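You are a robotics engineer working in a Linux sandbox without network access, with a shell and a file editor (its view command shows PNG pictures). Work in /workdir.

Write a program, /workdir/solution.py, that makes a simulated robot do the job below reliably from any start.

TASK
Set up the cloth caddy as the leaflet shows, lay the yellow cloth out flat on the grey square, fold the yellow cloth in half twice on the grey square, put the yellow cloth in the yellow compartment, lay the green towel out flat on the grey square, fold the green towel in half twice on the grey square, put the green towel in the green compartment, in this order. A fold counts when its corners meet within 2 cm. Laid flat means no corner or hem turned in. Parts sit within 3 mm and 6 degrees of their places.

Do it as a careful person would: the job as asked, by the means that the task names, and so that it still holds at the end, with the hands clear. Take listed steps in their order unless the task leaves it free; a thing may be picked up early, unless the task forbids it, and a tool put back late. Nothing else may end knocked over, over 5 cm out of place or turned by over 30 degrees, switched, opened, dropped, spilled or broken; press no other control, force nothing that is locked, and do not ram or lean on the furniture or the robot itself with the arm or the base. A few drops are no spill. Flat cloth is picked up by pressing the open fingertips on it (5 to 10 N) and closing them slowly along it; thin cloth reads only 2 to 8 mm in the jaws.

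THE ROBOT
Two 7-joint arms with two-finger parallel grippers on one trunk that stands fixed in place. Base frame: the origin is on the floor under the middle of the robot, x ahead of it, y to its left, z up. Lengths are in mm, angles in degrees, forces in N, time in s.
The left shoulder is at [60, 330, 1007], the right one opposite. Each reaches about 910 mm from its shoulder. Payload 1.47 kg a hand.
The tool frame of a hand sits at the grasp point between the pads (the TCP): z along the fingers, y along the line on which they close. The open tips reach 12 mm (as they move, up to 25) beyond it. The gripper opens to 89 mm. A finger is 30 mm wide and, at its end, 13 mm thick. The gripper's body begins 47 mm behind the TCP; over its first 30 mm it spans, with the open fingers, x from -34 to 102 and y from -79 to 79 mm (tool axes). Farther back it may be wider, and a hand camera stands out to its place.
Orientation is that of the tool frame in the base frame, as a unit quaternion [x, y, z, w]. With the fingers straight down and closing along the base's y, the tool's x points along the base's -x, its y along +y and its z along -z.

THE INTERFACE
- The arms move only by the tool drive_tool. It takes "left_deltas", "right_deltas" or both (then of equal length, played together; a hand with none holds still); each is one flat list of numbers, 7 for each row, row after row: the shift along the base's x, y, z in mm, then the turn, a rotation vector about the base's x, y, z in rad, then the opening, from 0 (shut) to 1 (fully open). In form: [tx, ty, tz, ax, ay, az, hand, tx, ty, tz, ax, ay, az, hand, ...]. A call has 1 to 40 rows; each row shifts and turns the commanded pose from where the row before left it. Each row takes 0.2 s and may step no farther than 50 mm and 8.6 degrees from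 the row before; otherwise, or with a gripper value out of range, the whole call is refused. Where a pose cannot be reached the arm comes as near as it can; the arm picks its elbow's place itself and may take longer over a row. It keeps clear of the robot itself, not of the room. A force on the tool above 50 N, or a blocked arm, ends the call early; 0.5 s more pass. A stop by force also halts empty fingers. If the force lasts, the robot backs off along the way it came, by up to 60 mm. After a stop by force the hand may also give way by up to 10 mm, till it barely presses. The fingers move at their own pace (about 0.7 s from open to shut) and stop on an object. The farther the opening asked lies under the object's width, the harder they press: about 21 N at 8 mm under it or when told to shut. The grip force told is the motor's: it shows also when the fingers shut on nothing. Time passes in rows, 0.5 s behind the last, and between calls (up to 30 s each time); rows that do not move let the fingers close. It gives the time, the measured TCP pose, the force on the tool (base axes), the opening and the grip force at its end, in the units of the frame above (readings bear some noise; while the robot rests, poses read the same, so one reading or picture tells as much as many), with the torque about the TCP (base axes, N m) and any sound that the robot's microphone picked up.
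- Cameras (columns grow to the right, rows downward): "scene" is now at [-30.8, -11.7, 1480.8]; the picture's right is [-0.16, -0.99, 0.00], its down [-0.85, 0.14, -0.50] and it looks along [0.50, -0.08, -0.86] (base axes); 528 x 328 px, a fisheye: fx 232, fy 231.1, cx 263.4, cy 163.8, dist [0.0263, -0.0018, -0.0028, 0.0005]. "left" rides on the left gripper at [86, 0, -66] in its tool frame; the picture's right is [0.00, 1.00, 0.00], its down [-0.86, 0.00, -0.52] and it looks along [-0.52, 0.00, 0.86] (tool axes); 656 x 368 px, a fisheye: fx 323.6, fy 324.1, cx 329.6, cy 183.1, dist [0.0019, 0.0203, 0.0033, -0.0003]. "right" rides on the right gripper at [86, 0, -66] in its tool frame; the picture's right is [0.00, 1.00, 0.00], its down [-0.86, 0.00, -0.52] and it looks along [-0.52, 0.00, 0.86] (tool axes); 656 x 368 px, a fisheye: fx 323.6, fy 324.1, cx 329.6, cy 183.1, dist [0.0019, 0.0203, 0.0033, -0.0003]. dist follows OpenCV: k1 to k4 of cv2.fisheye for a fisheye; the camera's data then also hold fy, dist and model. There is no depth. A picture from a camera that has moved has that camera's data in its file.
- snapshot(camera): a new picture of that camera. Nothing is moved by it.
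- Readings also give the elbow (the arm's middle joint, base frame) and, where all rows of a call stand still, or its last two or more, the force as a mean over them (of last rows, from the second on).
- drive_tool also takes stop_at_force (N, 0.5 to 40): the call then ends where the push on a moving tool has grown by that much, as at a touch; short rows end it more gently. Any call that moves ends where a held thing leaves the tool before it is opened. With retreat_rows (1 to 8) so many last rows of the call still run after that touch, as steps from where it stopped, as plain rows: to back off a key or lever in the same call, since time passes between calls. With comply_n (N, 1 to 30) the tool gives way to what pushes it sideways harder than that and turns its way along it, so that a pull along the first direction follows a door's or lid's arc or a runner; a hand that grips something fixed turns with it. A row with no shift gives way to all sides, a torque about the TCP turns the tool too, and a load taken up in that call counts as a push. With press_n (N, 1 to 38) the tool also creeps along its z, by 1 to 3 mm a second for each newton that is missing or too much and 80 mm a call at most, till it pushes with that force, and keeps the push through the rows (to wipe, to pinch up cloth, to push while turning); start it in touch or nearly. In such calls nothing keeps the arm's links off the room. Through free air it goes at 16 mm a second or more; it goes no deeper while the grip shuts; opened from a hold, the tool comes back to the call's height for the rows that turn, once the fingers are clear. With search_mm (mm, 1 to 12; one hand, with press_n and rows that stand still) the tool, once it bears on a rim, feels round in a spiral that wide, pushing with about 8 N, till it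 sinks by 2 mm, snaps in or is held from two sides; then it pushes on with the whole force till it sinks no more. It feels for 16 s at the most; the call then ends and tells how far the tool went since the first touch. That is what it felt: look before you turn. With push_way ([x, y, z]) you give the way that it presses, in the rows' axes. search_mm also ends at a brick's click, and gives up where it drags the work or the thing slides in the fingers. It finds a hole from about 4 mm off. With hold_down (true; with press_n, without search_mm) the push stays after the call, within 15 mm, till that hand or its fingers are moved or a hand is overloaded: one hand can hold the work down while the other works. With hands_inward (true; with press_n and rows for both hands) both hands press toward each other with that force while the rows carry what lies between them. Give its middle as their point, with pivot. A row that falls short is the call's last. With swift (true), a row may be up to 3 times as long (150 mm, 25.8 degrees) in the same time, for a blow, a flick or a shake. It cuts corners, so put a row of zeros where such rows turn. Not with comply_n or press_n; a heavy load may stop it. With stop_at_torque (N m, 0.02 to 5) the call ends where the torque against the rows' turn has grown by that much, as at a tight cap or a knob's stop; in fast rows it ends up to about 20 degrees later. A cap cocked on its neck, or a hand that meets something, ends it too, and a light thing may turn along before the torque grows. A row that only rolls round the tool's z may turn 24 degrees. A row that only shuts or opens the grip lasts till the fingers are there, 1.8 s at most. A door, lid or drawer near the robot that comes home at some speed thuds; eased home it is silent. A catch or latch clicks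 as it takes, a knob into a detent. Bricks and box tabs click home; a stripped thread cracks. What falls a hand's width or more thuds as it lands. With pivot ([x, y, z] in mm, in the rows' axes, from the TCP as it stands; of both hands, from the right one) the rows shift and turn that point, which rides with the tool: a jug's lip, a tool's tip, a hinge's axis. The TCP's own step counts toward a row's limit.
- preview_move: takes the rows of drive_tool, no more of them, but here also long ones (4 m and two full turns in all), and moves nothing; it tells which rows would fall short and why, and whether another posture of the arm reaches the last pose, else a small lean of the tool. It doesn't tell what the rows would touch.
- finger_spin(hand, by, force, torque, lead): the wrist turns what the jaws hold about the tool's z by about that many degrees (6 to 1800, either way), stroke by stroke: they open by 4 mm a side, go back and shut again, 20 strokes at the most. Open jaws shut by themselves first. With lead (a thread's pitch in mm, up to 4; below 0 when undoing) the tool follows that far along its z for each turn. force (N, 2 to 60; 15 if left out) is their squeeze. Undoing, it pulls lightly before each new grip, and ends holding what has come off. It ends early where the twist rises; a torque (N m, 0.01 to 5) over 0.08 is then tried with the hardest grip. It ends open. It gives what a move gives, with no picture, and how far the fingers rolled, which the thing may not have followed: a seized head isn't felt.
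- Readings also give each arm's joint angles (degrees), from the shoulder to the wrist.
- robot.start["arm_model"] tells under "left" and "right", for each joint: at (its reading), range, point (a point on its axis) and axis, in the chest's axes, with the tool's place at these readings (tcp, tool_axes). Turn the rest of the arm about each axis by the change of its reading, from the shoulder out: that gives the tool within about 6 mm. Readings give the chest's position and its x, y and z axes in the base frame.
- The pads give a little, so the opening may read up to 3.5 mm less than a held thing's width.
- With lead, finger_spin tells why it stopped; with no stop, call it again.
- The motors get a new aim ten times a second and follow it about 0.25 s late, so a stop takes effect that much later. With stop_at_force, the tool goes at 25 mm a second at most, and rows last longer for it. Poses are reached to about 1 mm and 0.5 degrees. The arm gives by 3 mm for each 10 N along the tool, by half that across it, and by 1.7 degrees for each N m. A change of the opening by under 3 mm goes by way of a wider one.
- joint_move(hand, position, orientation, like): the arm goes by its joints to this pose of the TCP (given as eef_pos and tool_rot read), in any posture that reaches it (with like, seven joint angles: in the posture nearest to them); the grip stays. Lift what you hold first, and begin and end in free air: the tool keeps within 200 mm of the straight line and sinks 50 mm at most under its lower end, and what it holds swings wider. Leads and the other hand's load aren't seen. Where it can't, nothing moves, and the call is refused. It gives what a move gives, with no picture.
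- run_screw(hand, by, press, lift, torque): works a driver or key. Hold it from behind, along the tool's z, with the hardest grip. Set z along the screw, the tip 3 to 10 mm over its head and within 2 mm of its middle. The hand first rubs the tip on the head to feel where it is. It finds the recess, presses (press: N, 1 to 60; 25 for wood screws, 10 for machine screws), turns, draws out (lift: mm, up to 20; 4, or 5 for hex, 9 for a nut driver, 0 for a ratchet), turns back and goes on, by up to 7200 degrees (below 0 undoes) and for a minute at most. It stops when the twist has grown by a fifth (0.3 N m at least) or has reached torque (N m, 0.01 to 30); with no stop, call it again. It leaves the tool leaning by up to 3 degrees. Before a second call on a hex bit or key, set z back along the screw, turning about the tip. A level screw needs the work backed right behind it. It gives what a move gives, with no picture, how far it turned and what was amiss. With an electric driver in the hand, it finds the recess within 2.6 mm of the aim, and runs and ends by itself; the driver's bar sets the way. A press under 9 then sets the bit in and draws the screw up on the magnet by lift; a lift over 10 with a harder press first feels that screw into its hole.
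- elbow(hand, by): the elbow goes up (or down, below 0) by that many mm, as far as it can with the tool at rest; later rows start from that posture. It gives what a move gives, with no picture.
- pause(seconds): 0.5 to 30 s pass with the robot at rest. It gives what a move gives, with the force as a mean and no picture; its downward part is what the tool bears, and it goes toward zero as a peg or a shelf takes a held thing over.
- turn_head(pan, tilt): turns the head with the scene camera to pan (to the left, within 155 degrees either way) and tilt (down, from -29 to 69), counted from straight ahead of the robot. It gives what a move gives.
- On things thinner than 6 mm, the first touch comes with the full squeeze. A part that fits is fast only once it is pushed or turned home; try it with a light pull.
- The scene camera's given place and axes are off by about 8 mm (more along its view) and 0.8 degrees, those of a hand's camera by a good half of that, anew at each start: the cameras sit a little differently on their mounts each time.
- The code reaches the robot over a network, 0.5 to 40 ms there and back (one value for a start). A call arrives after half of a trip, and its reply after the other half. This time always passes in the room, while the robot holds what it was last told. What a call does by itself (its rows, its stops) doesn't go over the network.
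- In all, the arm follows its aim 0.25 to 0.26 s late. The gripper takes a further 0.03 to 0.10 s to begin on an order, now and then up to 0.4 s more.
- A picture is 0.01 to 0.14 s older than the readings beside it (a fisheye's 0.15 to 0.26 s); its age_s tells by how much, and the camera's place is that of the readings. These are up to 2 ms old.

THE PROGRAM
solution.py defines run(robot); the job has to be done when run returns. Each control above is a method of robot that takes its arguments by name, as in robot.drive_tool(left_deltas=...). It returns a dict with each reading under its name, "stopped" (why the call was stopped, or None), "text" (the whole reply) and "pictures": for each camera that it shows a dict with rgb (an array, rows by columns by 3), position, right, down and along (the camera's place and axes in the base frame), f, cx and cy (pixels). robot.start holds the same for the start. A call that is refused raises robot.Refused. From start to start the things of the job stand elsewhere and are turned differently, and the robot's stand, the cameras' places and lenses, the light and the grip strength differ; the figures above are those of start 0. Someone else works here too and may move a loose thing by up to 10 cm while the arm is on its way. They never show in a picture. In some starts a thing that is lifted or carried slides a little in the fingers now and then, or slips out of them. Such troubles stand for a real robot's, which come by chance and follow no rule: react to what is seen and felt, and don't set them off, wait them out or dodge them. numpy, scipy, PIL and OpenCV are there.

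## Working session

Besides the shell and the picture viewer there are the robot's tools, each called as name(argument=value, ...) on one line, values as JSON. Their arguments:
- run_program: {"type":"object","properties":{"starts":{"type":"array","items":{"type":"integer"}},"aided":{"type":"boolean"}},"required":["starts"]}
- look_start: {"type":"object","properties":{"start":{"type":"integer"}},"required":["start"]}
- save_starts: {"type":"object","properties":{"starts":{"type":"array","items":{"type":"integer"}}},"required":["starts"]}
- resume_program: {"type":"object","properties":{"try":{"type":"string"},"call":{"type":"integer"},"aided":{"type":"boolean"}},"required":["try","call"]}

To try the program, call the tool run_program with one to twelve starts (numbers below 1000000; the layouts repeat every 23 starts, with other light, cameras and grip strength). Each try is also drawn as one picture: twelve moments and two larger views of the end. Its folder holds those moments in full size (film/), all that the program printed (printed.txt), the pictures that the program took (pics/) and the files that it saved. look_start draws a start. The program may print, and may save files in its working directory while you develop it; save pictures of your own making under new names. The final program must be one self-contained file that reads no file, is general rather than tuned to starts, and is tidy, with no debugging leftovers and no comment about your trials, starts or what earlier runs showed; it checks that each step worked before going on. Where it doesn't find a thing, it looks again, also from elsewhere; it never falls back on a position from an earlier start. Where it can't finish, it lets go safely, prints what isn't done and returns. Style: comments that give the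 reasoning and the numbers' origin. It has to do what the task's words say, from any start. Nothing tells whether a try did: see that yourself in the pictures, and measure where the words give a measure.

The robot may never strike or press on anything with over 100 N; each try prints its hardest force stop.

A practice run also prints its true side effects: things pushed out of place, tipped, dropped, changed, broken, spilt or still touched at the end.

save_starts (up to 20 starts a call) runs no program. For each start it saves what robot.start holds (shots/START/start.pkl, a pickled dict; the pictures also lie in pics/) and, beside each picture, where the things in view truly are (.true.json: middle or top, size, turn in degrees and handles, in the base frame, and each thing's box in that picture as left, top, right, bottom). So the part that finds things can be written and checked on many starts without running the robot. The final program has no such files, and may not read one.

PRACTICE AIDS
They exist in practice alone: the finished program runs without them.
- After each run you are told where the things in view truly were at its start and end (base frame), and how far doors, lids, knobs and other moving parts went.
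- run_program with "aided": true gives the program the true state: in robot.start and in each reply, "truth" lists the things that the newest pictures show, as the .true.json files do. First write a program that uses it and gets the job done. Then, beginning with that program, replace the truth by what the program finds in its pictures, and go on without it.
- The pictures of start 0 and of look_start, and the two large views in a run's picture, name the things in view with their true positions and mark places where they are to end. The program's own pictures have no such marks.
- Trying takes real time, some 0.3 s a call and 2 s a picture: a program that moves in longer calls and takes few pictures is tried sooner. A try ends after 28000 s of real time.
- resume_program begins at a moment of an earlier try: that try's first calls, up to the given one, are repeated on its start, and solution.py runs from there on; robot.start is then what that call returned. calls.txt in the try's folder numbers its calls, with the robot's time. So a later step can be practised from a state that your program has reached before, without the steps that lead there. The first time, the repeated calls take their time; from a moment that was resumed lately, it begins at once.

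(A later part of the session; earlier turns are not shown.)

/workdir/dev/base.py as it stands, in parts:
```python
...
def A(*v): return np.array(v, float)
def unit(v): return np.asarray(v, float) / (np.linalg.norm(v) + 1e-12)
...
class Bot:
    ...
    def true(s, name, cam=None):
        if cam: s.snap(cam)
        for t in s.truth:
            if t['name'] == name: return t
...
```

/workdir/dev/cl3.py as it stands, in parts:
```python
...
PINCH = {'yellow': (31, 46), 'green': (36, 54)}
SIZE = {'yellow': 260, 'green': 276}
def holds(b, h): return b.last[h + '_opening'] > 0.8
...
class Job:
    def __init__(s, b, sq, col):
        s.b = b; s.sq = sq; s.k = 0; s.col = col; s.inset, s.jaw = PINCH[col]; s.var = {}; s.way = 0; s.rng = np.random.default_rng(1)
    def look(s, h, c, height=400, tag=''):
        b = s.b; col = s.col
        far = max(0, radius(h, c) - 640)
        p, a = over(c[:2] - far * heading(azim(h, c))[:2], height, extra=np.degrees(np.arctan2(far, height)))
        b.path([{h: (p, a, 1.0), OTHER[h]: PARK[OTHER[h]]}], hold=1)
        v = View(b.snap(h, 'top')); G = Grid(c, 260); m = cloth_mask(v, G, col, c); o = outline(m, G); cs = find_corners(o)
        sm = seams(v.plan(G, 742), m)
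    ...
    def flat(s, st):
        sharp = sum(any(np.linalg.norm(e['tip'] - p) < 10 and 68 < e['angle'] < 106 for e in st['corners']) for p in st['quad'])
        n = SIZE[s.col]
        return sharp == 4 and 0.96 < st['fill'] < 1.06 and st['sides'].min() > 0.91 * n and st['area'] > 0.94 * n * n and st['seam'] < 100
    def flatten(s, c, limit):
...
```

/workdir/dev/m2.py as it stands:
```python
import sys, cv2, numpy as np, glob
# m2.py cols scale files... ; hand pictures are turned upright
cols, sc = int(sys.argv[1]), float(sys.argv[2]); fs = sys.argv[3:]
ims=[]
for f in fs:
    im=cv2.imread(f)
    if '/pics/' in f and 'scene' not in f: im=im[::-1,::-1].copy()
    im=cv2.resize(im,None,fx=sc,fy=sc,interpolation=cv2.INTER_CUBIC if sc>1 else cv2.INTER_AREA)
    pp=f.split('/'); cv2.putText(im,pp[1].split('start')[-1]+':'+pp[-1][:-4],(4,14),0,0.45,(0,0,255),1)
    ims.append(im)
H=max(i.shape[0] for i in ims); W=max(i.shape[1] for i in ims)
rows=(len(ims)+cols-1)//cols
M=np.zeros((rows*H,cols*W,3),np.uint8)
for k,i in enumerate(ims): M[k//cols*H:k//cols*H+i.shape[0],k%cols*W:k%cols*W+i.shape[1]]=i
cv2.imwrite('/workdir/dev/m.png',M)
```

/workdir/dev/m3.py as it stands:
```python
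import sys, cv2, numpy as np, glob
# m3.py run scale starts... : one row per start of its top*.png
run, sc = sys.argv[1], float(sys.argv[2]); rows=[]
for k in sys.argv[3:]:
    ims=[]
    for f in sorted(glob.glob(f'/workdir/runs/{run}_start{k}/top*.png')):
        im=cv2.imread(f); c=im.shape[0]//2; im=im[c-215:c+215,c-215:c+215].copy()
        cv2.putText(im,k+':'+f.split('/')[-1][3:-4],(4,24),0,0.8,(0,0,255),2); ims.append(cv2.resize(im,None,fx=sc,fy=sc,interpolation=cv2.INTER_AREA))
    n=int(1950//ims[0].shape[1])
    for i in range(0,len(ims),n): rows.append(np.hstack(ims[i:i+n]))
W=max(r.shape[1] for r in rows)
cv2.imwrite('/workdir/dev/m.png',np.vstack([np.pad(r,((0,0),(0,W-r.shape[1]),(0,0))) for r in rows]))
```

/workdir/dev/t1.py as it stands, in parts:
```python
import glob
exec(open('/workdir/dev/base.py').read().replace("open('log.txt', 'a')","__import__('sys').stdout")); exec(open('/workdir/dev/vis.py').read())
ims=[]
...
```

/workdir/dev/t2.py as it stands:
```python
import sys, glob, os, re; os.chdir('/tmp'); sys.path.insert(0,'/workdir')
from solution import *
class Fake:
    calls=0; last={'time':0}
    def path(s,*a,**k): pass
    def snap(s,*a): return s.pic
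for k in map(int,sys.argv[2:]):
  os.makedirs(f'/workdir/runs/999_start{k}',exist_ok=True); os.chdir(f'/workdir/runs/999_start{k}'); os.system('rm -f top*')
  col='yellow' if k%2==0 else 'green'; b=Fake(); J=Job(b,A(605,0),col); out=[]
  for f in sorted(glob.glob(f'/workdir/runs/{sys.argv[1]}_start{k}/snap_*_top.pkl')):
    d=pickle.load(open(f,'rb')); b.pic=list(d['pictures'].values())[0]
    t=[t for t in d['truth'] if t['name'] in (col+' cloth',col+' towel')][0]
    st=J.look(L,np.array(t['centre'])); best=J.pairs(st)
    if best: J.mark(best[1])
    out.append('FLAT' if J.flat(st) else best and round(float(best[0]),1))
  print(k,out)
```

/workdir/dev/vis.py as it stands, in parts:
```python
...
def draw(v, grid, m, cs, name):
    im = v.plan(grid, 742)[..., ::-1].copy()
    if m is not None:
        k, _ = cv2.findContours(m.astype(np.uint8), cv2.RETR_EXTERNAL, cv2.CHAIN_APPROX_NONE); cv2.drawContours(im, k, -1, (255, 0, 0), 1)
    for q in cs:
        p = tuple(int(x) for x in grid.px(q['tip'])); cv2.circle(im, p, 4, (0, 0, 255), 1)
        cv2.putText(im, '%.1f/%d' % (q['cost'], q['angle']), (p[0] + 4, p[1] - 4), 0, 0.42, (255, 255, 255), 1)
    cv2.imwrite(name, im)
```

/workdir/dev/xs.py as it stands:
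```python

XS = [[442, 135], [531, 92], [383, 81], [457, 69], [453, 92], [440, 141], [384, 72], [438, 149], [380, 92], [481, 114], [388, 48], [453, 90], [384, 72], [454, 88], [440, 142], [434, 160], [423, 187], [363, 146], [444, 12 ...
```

View /workdir/dev/m.png

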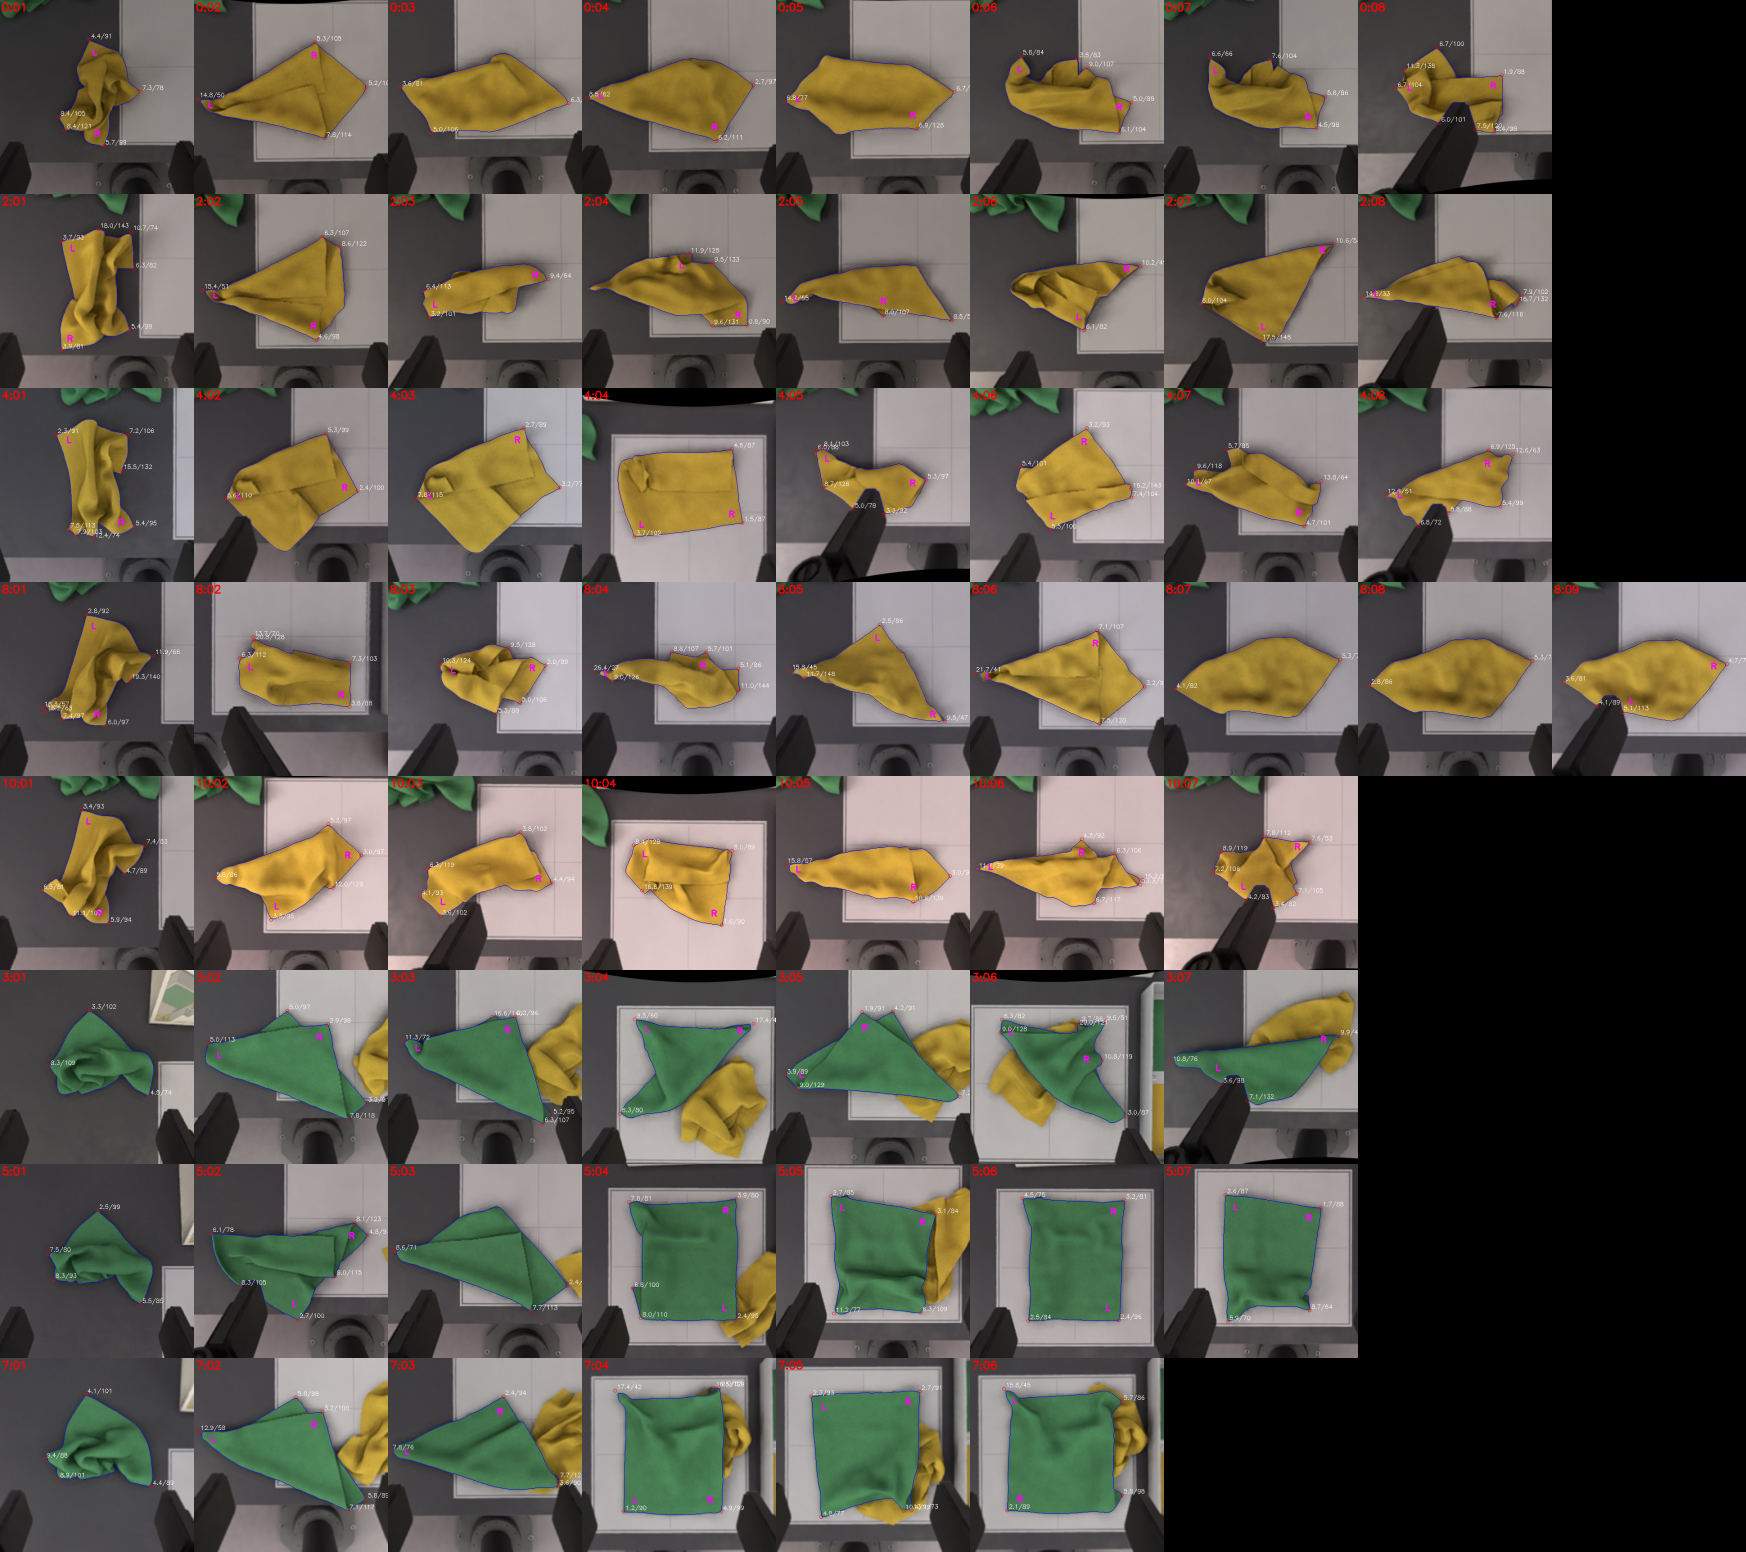

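```bash
cd /workdir; python3 - <<'E'
import json,glob
for k in (5,11):
    for t in json.load(open(glob.glob(f'shots/{k}/pics/*scene.true.json')[0])):
        if isinstance(t,dict) and ('towel' in t['name'] or t['name']=='yellow cloth'): print(k,t)
E
grep -v -E "refine|SHORT" runs/012_start5/log.txt | tail -17 | cut -c1-140; python3 dev/m2.py 3 1.2 runs/012_start5/top0[467]*.png runs/012_start7/top05.png runs/012_start11/top07last.png runs/010_start5/top04flat.png
```

```text
  way 1 turn 47.78 stretched 168.84 175.9 7.1 4.4
look 4  call 52 t 115.4 area 57253 centre [621.3, 39.8] sides [233.3, 265.9, 209.3, 254.8] fill 1.0 seam 393
  pair 6.16
  pinch left [522.1, 119.0, 772.2] [317.7, 0.0, -0.0] open 8.5 8.0 dt 7.3
  pinch right [516.8, -39.2, 769.8] [47.3, 0.0, 0.0] open 7.5 7.1 dt 2.5
  way -1 turn 0.71 stretched 160.87 171.2 7.6 7.1
look 5  call 72 t 155.0 area 48912 centre [582.8, 48.2] sides [231.9, 218.9, 185.8, 257.6] fill 0.99 seam 2452
  pair 4.22
  pinch left [675.4, 129.5, 770.2] [224.5, 0.0, -0.0] open 8.5 8.5 dt 3.1
  pinch right [658.9, -25.6, 771.1] [121.3, 0.0, 0.0] open 5.3 5.3 dt 2.6
  way 1 turn 9.83 stretched 158.88 164.0 8.3 4.9
look 6  call 92 t 188.2 area 54957 centre [625.9, 40.7] sides [222.2, 265.1, 198.5, 269.7] fill 0.98 seam 3
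  pair 4.82
  pinch left [519.5, 110.7, 771.9] [312.4, 0.0, -0.0] open 10.2 8.7 dt 2.8
  pinch right [516.8, -31.0, 768.7] [48.3, 0.0, 0.0] open 6.8 6.3 dt 7.1
  way -1 turn -0.29 stretched 144.05 158.9 8.4 6.1
look 7 last call 112 t 226.0 area 48205 centre [595.6, 53.3] sides [211.0, 226.9, 182.4, 277.6] fill 0.98 seam 458
```

View /workdir/dev/m.png

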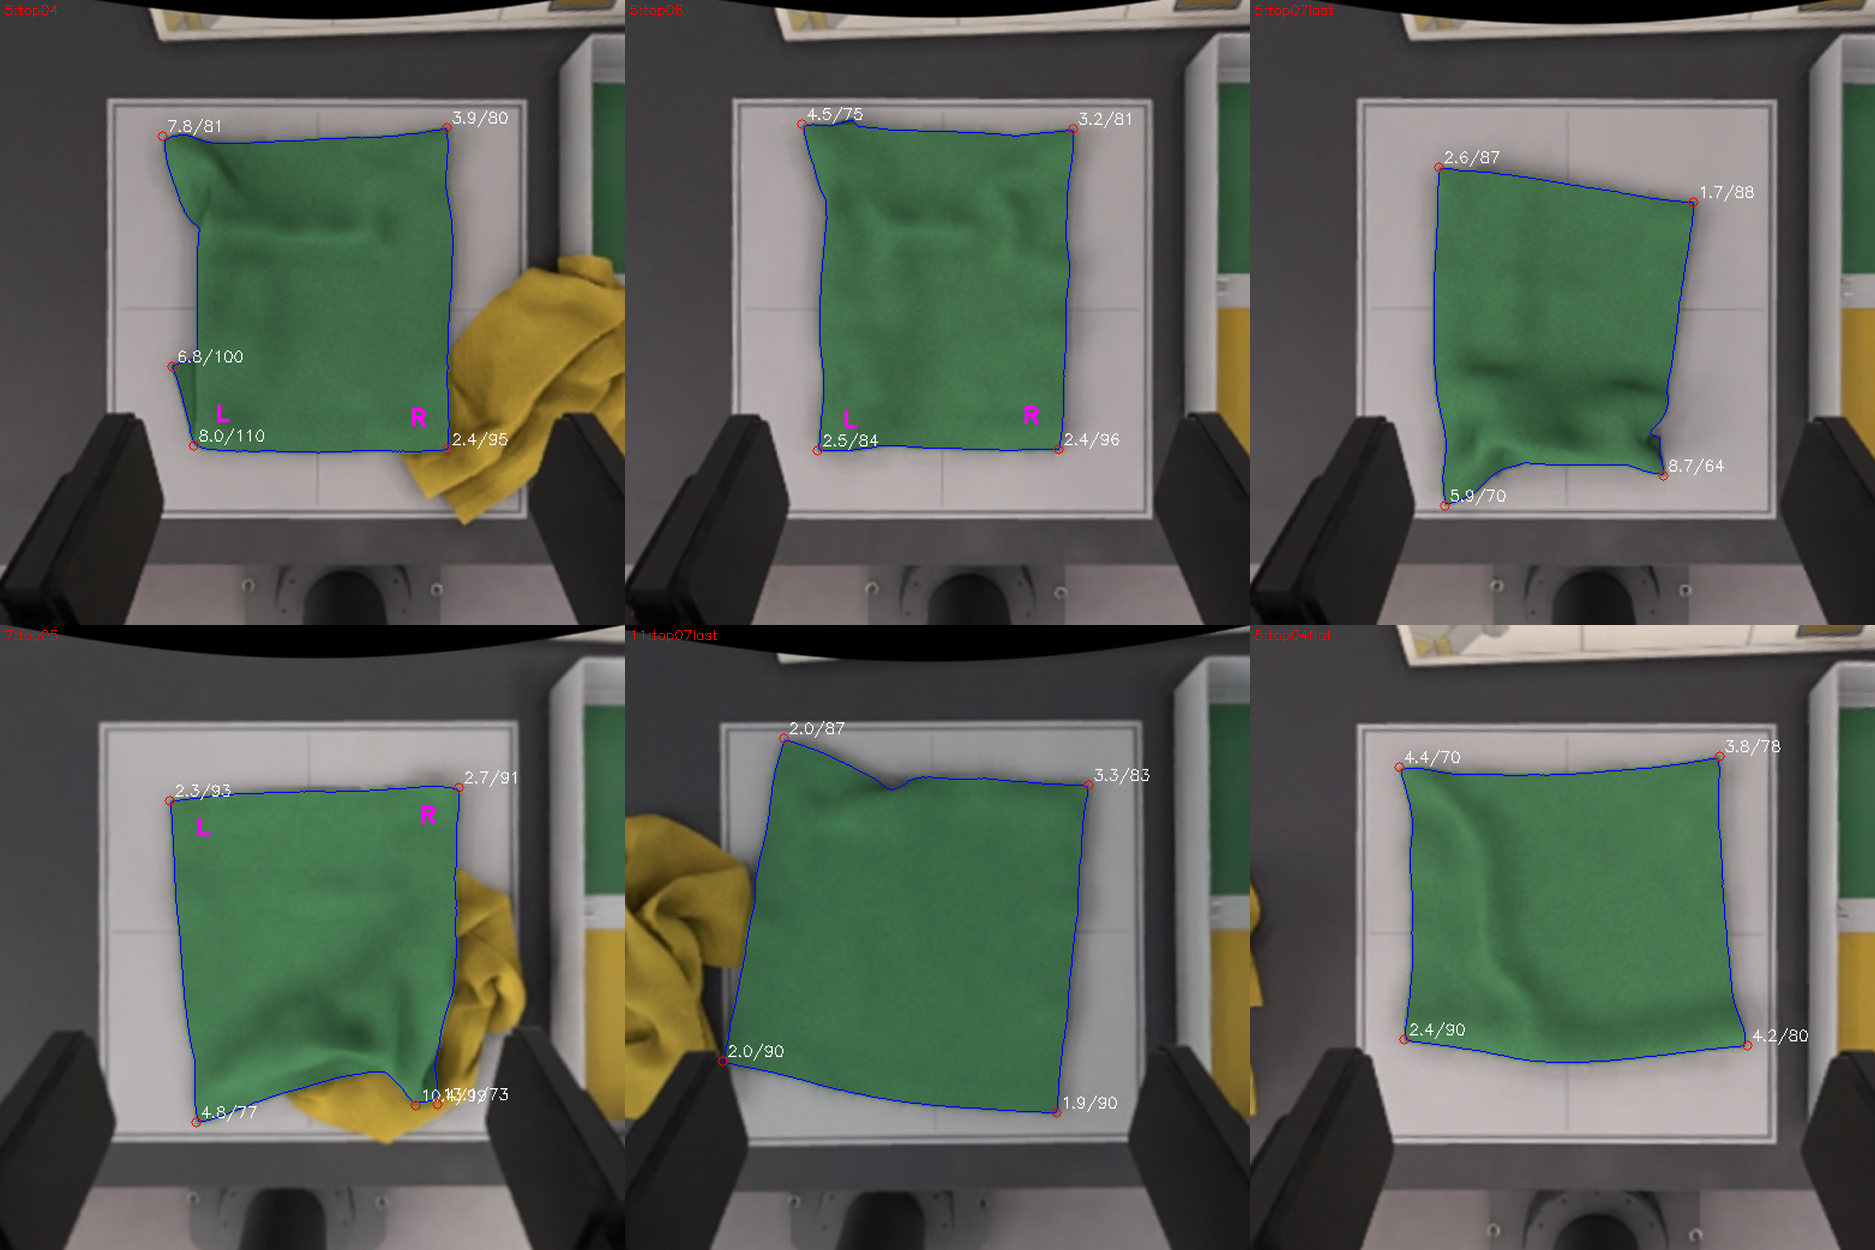

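```bash
cd /workdir; python3 - <<'E'
s=open('dev/cl3.py').read()
s=s.replace("'green': 276","'green': 278")
s=s.replace("        s.way = 0\n        cs.sort","""        s.way = 0
        hull = cv2.approxPolyDP(cv2.convexHull(o.astype(np.float32)), 7, True)[:, 0]
        for p in hull:
            i = int(np.argmin(np.linalg.norm(o - p, axis=1)))
            if all(np.linalg.norm(q['tip'] - p) > 30 for q in cs):
                t = o[(i + 18) % len(o)] - o[i - 18]; cs.append(dict(i=i, tip=o[i], inward=unit(A(-t[1], t[0])), cost=8.0))
        cs.sort""").replace("68 < e['angle'] < 106","68 < e.get('angle', 0) < 106")
s=s.replace("st['sides'].min() > 0.91 * n and st['area'] > 0.94 * n * n","st['sides'].min() > 0.90 * n and st['area'] > 0.93 * n * n")
open('dev/cl3.py','w').write(s)
s=open('dev/vis.py').read()
s=s.replace("q['angle']), (p[0]","q.get('angle', 0)), (p[0]")
open('dev/vis.py','w').write(s)
E
dev/mk.sh dev/base.py dev/vis.py dev/cl3.py dev/xs.py dev/e8.py; python3 dev/t2.py 012 0 8 6 11
```

```text
0 [13.5, 12.1, 9.8, 11.7, 15.4, 12.8, 12.9, 11.0]
8 [11.4, 12.0, 11.5, 11.9, 8.5, 14.0, 12.4, 11.1, 11.4]
6 [11.5, 11.7, 9.5, 12.6, 12.6, 9.0, 'FLAT', 9.7, 14.0]
11 [None, 9.3, 10.8, 11.4, 11.1, 8.7, 'FLAT']
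```

run_program(starts=[0,1,2,3,4,5,6,7,8,9,10,11], aided=true)

```text
start 0: the program ran to its end; ended at 179 s after 88 calls; force stops 0; side effects: none; picture: runs/014_start0/film.png
truly, at the start (base frame, mm): divider middle [739.0, -521.0, 770.0], turned -7.0 degrees; yellow marker peg middle [590.0, -596.0, 761.0], turned 106.0 degrees; green marker peg middle [582.0, -530.0, 761.0], turned 14.0 degrees; yellow cloth middle [539.0, 218.0, 762.0]; grey square top [605.0, -5.0, 740.0], turned -90.0 degrees; yellow compartment top [526.0, -300.0, 744.0], turned -90.0 degrees; green towel middle [786.0, 354.0, 759.0]; green compartment top [714.0, -300.0, 744.0], turned -90.0 degrees; marker holder middle [525.0, -480.0, 749.0], turned -90.0 degrees
truly, at the end (base frame, mm): divider middle [739.0, -521.0, 770.0], turned -7.0 degrees; yellow marker peg middle [590.0, -596.0, 761.0], turned 106.0 degrees; green marker peg middle [582.0, -530.0, 761.0], turned 14.0 degrees; yellow cloth middle [575.0, -32.0, 746.0]; grey square top [605.0, -5.0, 740.0], turned -90.0 degrees; yellow compartment top [526.0, -300.0, 744.0], turned -90.0 degrees; green towel middle [786.0, 354.0, 759.0]; green compartment top [714.0, -300.0, 744.0], turned -90.0 degrees; cloth caddy middle [620.0, -313.0, 762.0], turned -90.0 degrees; leaflet middle [937.0, -44.0, 873.0], turned -87.0 degrees

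start 1: the program ran to its end; ended at 176 s after 89 calls; force stops 0; side effects: none; picture: runs/014_start1/film.png
truly, at the start (base frame, mm): divider middle [724.0, -602.0, 770.0], turned -1.0 degrees; yellow marker peg middle [625.0, -657.0, 761.0], turned -112.0 degrees; green marker peg middle [431.0, -628.0, 761.0], turned -150.0 degrees; yellow cloth middle [537.0, 207.0, 757.0]; grey square top [605.0, -105.0, 740.0], turned -90.0 degrees; yellow compartment top [526.0, -400.0, 744.0], turned -90.0 degrees; green towel middle [773.0, 208.0, 758.0]; green compartment top [714.0, -400.0, 744.0], turned -90.0 degrees; marker holder middle [525.0, -580.0, 749.0], turned -90.0 degrees
truly, at the end (base frame, mm): divider middle [724.0, -602.0, 770.0], turned -1.0 degrees; yellow marker peg middle [625.0, -657.0, 761.0], turned -112.0 degrees; green marker peg middle [431.0, -628.0, 761.0], turned -150.0 degrees; yellow cloth middle [545.0, 400.0, 760.0]; grey square top [605.0, -105.0, 740.0], turned -90.0 degrees; yellow compartment top [526.0, -400.0, 744.0], turned -90.0 degrees; green towel middle [614.0, -102.0, 744.0]; green compartment top [714.0, -400.0, 744.0], turned -90.0 degrees; cloth caddy middle [620.0, -413.0, 762.0], turned -90.0 degrees; leaflet middle [941.0, -176.0, 873.0], turned -91.0 degrees

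start 2: the program ran to its end; ended at 217 s after 123 calls; force stops 0; side effects: none; picture: runs/014_start2/film.png
truly, at the start (base frame, mm): divider middle [714.0, -561.0, 770.0], turned 34.0 degrees; yellow marker peg middle [417.0, -567.0, 761.0], turned -145.0 degrees; green marker peg middle [548.0, -619.0, 751.0], turned -39.0 degrees; yellow cloth middle [536.0, 214.0, 755.0]; grey square top [605.0, -55.0, 740.0], turned -90.0 degrees; yellow compartment top [526.0, -350.0, 744.0], turned -90.0 degrees; green towel middle [789.0, 264.0, 757.0]; green compartment top [714.0, -350.0, 744.0], turned -90.0 degrees; cloth caddy middle [620.0, -363.0, 762.0], turned -90.0 degrees
truly, at the end (base frame, mm): divider middle [714.0, -561.0, 770.0], turned 34.0 degrees; yellow marker peg middle [417.0, -567.0, 761.0], turned -145.0 degrees; green marker peg middle [548.0, -619.0, 751.0], turned -39.0 degrees; yellow cloth middle [599.0, -69.0, 743.0]; grey square top [605.0, -55.0, 740.0], turned -90.0 degrees; yellow compartment top [526.0, -350.0, 744.0], turned -90.0 degrees; green towel middle [789.0, 264.0, 757.0]; green compartment top [714.0, -350.0, 744.0], turned -90.0 degrees; cloth caddy middle [620.0, -363.0, 762.0], turned -90.0 degrees

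start 3: the program ran to its end; ended at 305 s after 156 calls; force stops 0; side effects: none; picture: runs/014_start3/film.png
truly, at the start (base frame, mm): divider middle [739.0, -569.0, 770.0], turned -24.0 degrees; yellow marker peg middle [510.0, -583.0, 761.0], turned -26.0 degrees; green marker peg middle [438.0, -555.0, 761.0], turned 67.0 degrees; yellow cloth middle [514.0, 287.0, 757.0]; grey square top [605.0, -55.0, 740.0], turned -90.0 degrees; yellow compartment top [526.0, -350.0, 744.0], turned -90.0 degrees; green towel middle [769.0, 258.0, 758.0]; green compartment top [714.0, -350.0, 744.0], turned -90.0 degrees; marker holder middle [525.0, -530.0, 749.0], turned -90.0 degrees
truly, at the end (base frame, mm): divider middle [739.0, -569.0, 770.0], turned -24.0 degrees; yellow marker peg middle [510.0, -583.0, 761.0], turned -26.0 degrees; green marker peg middle [438.0, -555.0, 761.0], turned 67.0 degrees; yellow cloth middle [550.0, 462.0, 764.0]; grey square top [605.0, -55.0, 740.0], turned -90.0 degrees; yellow compartment top [526.0, -350.0, 744.0], turned -90.0 degrees; green towel middle [716.0, -368.0, 758.0]; green compartment top [714.0, -350.0, 744.0], turned -90.0 degrees; cloth caddy middle [620.0, -363.0, 762.0], turned -90.0 degrees; marker holder middle [525.0, -530.0, 749.0], turned -90.0 degrees; slotted rest middle [739.0, -569.0, 748.0], turned -24.0 degrees; leaflet middle [948.0, -74.0, 873.0], turned -93.0 degrees

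start 4: the program ran to its end; ended at 205 s after 108 calls; force stops 0; side effects: none; picture: runs/014_start4/film.png
truly, at the start (base frame, mm): divider middle [729.0, -552.0, 770.0], turned -1.0 degrees; yellow marker peg middle [555.0, -589.0, 761.0], turned -112.0 degrees; green marker peg middle [453.0, -551.0, 761.0], turned 149.0 degrees; yellow cloth middle [547.0, 284.0, 758.0]; grey square top [605.0, -55.0, 740.0], turned -90.0 degrees; yellow compartment top [526.0, -350.0, 744.0], turned -90.0 degrees; green towel middle [781.0, 273.0, 759.0]; green compartment top [714.0, -350.0, 744.0], turned -90.0 degrees; marker holder middle [525.0, -530.0, 749.0], turned -90.0 degrees
truly, at the end (base frame, mm): divider middle [729.0, -552.0, 770.0], turned -1.0 degrees; yellow marker peg middle [555.0, -589.0, 761.0], turned -112.0 degrees; green marker peg middle [453.0, -551.0, 761.0], turned 149.0 degrees; yellow cloth middle [684.0, -42.0, 747.0]; grey square top [605.0, -55.0, 740.0], turned -90.0 degrees; yellow compartment top [526.0, -350.0, 744.0], turned -90.0 degrees; green towel middle [781.0, 273.0, 759.0]; green compartment top [714.0, -350.0, 744.0], turned -90.0 degrees; cloth caddy middle [620.0, -363.0, 762.0], turned -90.0 degrees; leaflet middle [949.0, -34.0, 873.0], turned -91.0 degrees

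start 5: the program ran to its end; ended at 176 s after 85 calls; force stops 0; side effects: none; picture: runs/014_start5/film.png
truly, at the start (base frame, mm): divider middle [776.0, -426.0, 770.0], turned -3.0 degrees; yellow marker peg middle [614.0, -488.0, 751.0], turned -170.0 degrees; green marker peg middle [729.0, -565.0, 761.0], turned 67.0 degrees; yellow cloth middle [552.0, 352.0, 759.0]; grey square top [605.0, 45.0, 740.0], turned -90.0 degrees; yellow compartment top [526.0, -250.0, 744.0], turned -90.0 degrees; green towel middle [785.0, 368.0, 760.0]; green compartment top [714.0, -250.0, 744.0], turned -90.0 degrees; marker holder middle [575.0, -426.0, 749.0], turned -75.0 degrees
truly, at the end (base frame, mm): divider middle [776.0, -426.0, 770.0], turned -3.0 degrees; yellow marker peg middle [614.0, -488.0, 751.0], turned -170.0 degrees; green marker peg middle [729.0, -565.0, 761.0], turned 67.0 degrees; yellow cloth middle [544.0, 566.0, 764.0]; grey square top [605.0, 45.0, 740.0], turned -90.0 degrees; yellow compartment top [526.0, -250.0, 744.0], turned -90.0 degrees; green towel middle [589.0, 49.0, 745.0]; green compartment top [714.0, -250.0, 744.0], turned -90.0 degrees; cloth caddy middle [620.0, -263.0, 762.0], turned -90.0 degrees; leaflet middle [930.0, -32.0, 873.0], turned -88.0 degrees

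start 6: the program ran to its end; ended at 202 s after 109 calls; force stops 0; side effects: none; picture: runs/014_start6/film.png
truly, at the start (base frame, mm): divider middle [684.0, -604.0, 770.0], turned 28.0 degrees; yellow marker peg middle [536.0, -552.0, 751.0], turned 172.0 degrees; green marker peg middle [498.0, -684.0, 761.0], turned 165.0 degrees; yellow cloth middle [538.0, 152.0, 756.0]; grey square top [605.0, -105.0, 740.0], turned -90.0 degrees; yellow compartment top [526.0, -400.0, 744.0], turned -90.0 degrees; green towel middle [792.0, 206.0, 758.0]; green compartment top [714.0, -400.0, 744.0], turned -90.0 degrees; marker holder middle [502.0, -590.0, 749.0], turned -103.0 degrees
truly, at the end (base frame, mm): divider middle [684.0, -604.0, 770.0], turned 28.0 degrees; yellow marker peg middle [536.0, -552.0, 751.0], turned 172.0 degrees; green marker peg middle [498.0, -684.0, 761.0], turned 165.0 degrees; yellow cloth middle [632.0, -137.0, 749.0]; grey square top [605.0, -105.0, 740.0], turned -90.0 degrees; yellow compartment top [526.0, -400.0, 744.0], turned -90.0 degrees; green towel middle [792.0, 206.0, 758.0]; green compartment top [714.0, -400.0, 744.0], turned -90.0 degrees; cloth caddy middle [620.0, -413.0, 762.0], turned -90.0 degrees

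start 7: the program ran to its end; ended at 186 s after 84 calls; force stops 0; side effects: none; picture: runs/014_start7/film.png
truly, at the start (base frame, mm): divider middle [679.0, -523.0, 770.0], turned -1.0 degrees; yellow marker peg middle [655.0, -598.0, 761.0], turned -159.0 degrees; green marker peg middle [485.0, -611.0, 751.0], turned 4.0 degrees; yellow cloth middle [553.0, 172.0, 758.0]; grey square top [605.0, -55.0, 740.0], turned -90.0 degrees; yellow compartment top [526.0, -350.0, 744.0], turned -90.0 degrees; green towel middle [770.0, 283.0, 758.0]; green compartment top [714.0, -350.0, 744.0], turned -90.0 degrees; cloth caddy middle [620.0, -363.0, 762.0], turned -90.0 degrees; marker holder middle [480.0, -546.0, 749.0], turned -86.0 degrees
truly, at the end (base frame, mm): divider middle [679.0, -523.0, 770.0], turned -1.0 degrees; yellow marker peg middle [655.0, -598.0, 761.0], turned -159.0 degrees; green marker peg middle [485.0, -611.0, 751.0], turned 4.0 degrees; yellow cloth middle [547.0, 463.0, 760.0]; grey square top [605.0, -55.0, 740.0], turned -90.0 degrees; yellow compartment top [526.0, -350.0, 744.0], turned -90.0 degrees; green towel middle [591.0, -47.0, 745.0]; green compartment top [714.0, -350.0, 744.0], turned -90.0 degrees; cloth caddy middle [620.0, -363.0, 762.0], turned -90.0 degrees; leaflet middle [950.0, -119.0, 873.0], turned -93.0 degrees

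start 8: the program ran to its end; ended at 216 s after 119 calls; force stops 0; side effects: none; picture: runs/014_start8/film.png
truly, at the start (base frame, mm): divider middle [676.0, -542.0, 770.0], turned -35.0 degrees; yellow marker peg middle [492.0, -607.0, 761.0], turned 112.0 degrees; green marker peg middle [433.0, -541.0, 761.0], turned -164.0 degrees; yellow cloth middle [534.0, 263.0, 756.0]; grey square top [605.0, -55.0, 740.0], turned -90.0 degrees; yellow compartment top [526.0, -350.0, 744.0], turned -90.0 degrees; green towel middle [775.0, 284.0, 759.0]; green compartment top [714.0, -350.0, 744.0], turned -90.0 degrees; cloth caddy middle [620.0, -363.0, 762.0], turned -90.0 degrees
truly, at the end (base frame, mm): divider middle [676.0, -542.0, 770.0], turned -35.0 degrees; yellow marker peg middle [492.0, -607.0, 761.0], turned 112.0 degrees; green marker peg middle [433.0, -541.0, 761.0], turned -164.0 degrees; yellow cloth middle [592.0, -71.0, 750.0]; grey square top [605.0, -55.0, 740.0], turned -90.0 degrees; yellow compartment top [526.0, -350.0, 744.0], turned -90.0 degrees; green towel middle [775.0, 284.0, 759.0]; green compartment top [714.0, -350.0, 744.0], turned -90.0 degrees; cloth caddy middle [620.0, -363.0, 762.0], turned -90.0 degrees; leaflet middle [935.0, -159.0, 873.0], turned -91.0 degrees

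start 9: the program ran to its end; ended at 192 s after 91 calls; force stops 0; side effects: none; picture: runs/014_start9/film.png
truly, at the start (base frame, mm): divider middle [689.0, -580.0, 770.0], turned -16.0 degrees; yellow marker peg middle [627.0, -502.0, 761.0], turned 3.0 degrees; green marker peg middle [596.0, -656.0, 761.0], turned 7.0 degrees; yellow cloth middle [510.0, 189.0, 757.0]; grey square top [605.0, -55.0, 740.0], turned -90.0 degrees; yellow compartment top [526.0, -350.0, 744.0], turned -90.0 degrees; green towel middle [804.0, 281.0, 759.0]; green compartment top [714.0, -350.0, 744.0], turned -90.0 degrees; cloth caddy middle [620.0, -363.0, 762.0], turned -90.0 degrees
truly, at the end (base frame, mm): divider middle [689.0, -580.0, 770.0], turned -16.0 degrees; yellow marker peg middle [627.0, -502.0, 761.0], turned 3.0 degrees; green marker peg middle [596.0, -656.0, 761.0], turned 7.0 degrees; yellow cloth middle [544.0, 467.0, 758.0]; grey square top [605.0, -55.0, 740.0], turned -90.0 degrees; yellow compartment top [526.0, -350.0, 744.0], turned -90.0 degrees; green towel middle [637.0, -22.0, 750.0]; green compartment top [714.0, -350.0, 744.0], turned -90.0 degrees; cloth caddy middle [620.0, -363.0, 762.0], turned -90.0 degrees; leaflet middle [929.0, -129.0, 873.0], turned -88.0 degrees

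start 10: the program ran to its end; ended at 183 s after 99 calls; force stops 0; side effects: none; picture: runs/014_start10/film.png
truly, at the start (base frame, mm): divider middle [727.0, -517.0, 770.0], turned 10.0 degrees; yellow marker peg middle [438.0, -609.0, 761.0], turned 63.0 degrees; green marker peg middle [572.0, -627.0, 761.0], turned 49.0 degrees; yellow cloth middle [558.0, 264.0, 755.0]; grey square top [605.0, -55.0, 740.0], turned -90.0 degrees; yellow compartment top [526.0, -350.0, 744.0], turned -90.0 degrees; green towel middle [789.0, 248.0, 757.0]; green compartment top [714.0, -350.0, 744.0], turned -90.0 degrees; marker holder middle [525.0, -530.0, 749.0], turned -90.0 degrees
truly, at the end (base frame, mm): divider middle [727.0, -517.0, 770.0], turned 10.0 degrees; yellow marker peg middle [438.0, -609.0, 761.0], turned 63.0 degrees; green marker peg middle [572.0, -627.0, 761.0], turned 49.0 degrees; yellow cloth middle [739.0, -58.0, 752.0]; grey square top [605.0, -55.0, 740.0], turned -90.0 degrees; yellow compartment top [526.0, -350.0, 744.0], turned -90.0 degrees; green towel middle [789.0, 248.0, 757.0]; green compartment top [714.0, -350.0, 744.0], turned -90.0 degrees; cloth caddy middle [620.0, -363.0, 762.0], turned -90.0 degrees; leaflet middle [948.0, -58.0, 873.0], turned -89.0 degrees

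start 11: the program ran to its end; ended at 267 s after 137 calls; force stops 0; side effects: none; picture: runs/014_start11/film.png
truly, at the start (base frame, mm): divider middle [693.0, -579.0, 770.0], turned 14.0 degrees; yellow marker peg middle [484.0, -670.0, 761.0], turned -122.0 degrees; green marker peg middle [580.0, -684.0, 761.0], turned -147.0 degrees; yellow cloth middle [537.0, 225.0, 757.0]; grey square top [605.0, -105.0, 740.0], turned -90.0 degrees; yellow compartment top [526.0, -400.0, 744.0], turned -90.0 degrees; green towel middle [754.0, 216.0, 758.0]; green compartment top [714.0, -400.0, 744.0], turned -90.0 degrees; cloth caddy middle [620.0, -413.0, 762.0], turned -90.0 degrees; marker holder middle [525.0, -580.0, 749.0], turned -90.0 degrees; slotted rest middle [693.0, -579.0, 748.0], turned 14.0 degrees; leaflet middle [937.0, -185.0, 873.0], turned -86.0 degrees
truly, at the end (base frame, mm): divider middle [693.0, -579.0, 770.0], turned 14.0 degrees; yellow marker peg middle [484.0, -670.0, 761.0], turned -122.0 degrees; green marker peg middle [580.0, -684.0, 761.0], turned -147.0 degrees; yellow cloth middle [543.0, 406.0, 764.0]; grey square top [605.0, -105.0, 740.0], turned -90.0 degrees; yellow compartment top [526.0, -400.0, 744.0], turned -90.0 degrees; green towel middle [581.0, -176.0, 755.0]; green compartment top [714.0, -400.0, 744.0], turned -90.0 degrees; cloth caddy middle [620.0, -413.0, 762.0], turned -90.0 degrees; slotted rest middle [693.0, -579.0, 748.0], turned 14.0 degrees; marker holder middle [525.0, -580.0, 749.0], turned -90.0 degrees; leaflet middle [937.0, -185.0, 873.0], turned -86.0 degrees
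```

```bash
cd /workdir; python3 dev/m3.py 014 0.5 0 2 4 6 8 10; grep -E "STOP|missed" runs/014_start*/log.txt | cut -c1-120; grep -c SHORT runs/014_start*/log.txt | tr '\n' ' '
```

```text
runs/014_start1/log.txt:STOP stopped in row 5 (left hand): the held thing left the tool; the commanded pose is now the m
runs/014_start3/log.txt:STOP stopped in row 1 (left hand): the held thing left the tool; the commanded pose is now the m
runs/014_start8/log.txt:STOP stopped in row 4 (left hand): the held thing left the tool; the commanded pose is now the m
runs/014_start0/log.txt:2 runs/014_start1/log.txt:2 runs/014_start10/log.txt:2 runs/014_start11/log.txt:25 runs/014_start2/log.txt:4 runs/014_start3/log.txt:7 runs/014_start4/log.txt:0 runs/014_start5/log.txt:0 runs/014_start6/log.txt:11 runs/014_start7/log.txt:1 runs/014_start8/log.txt:6 runs/014_start9/log.txt:3 
```

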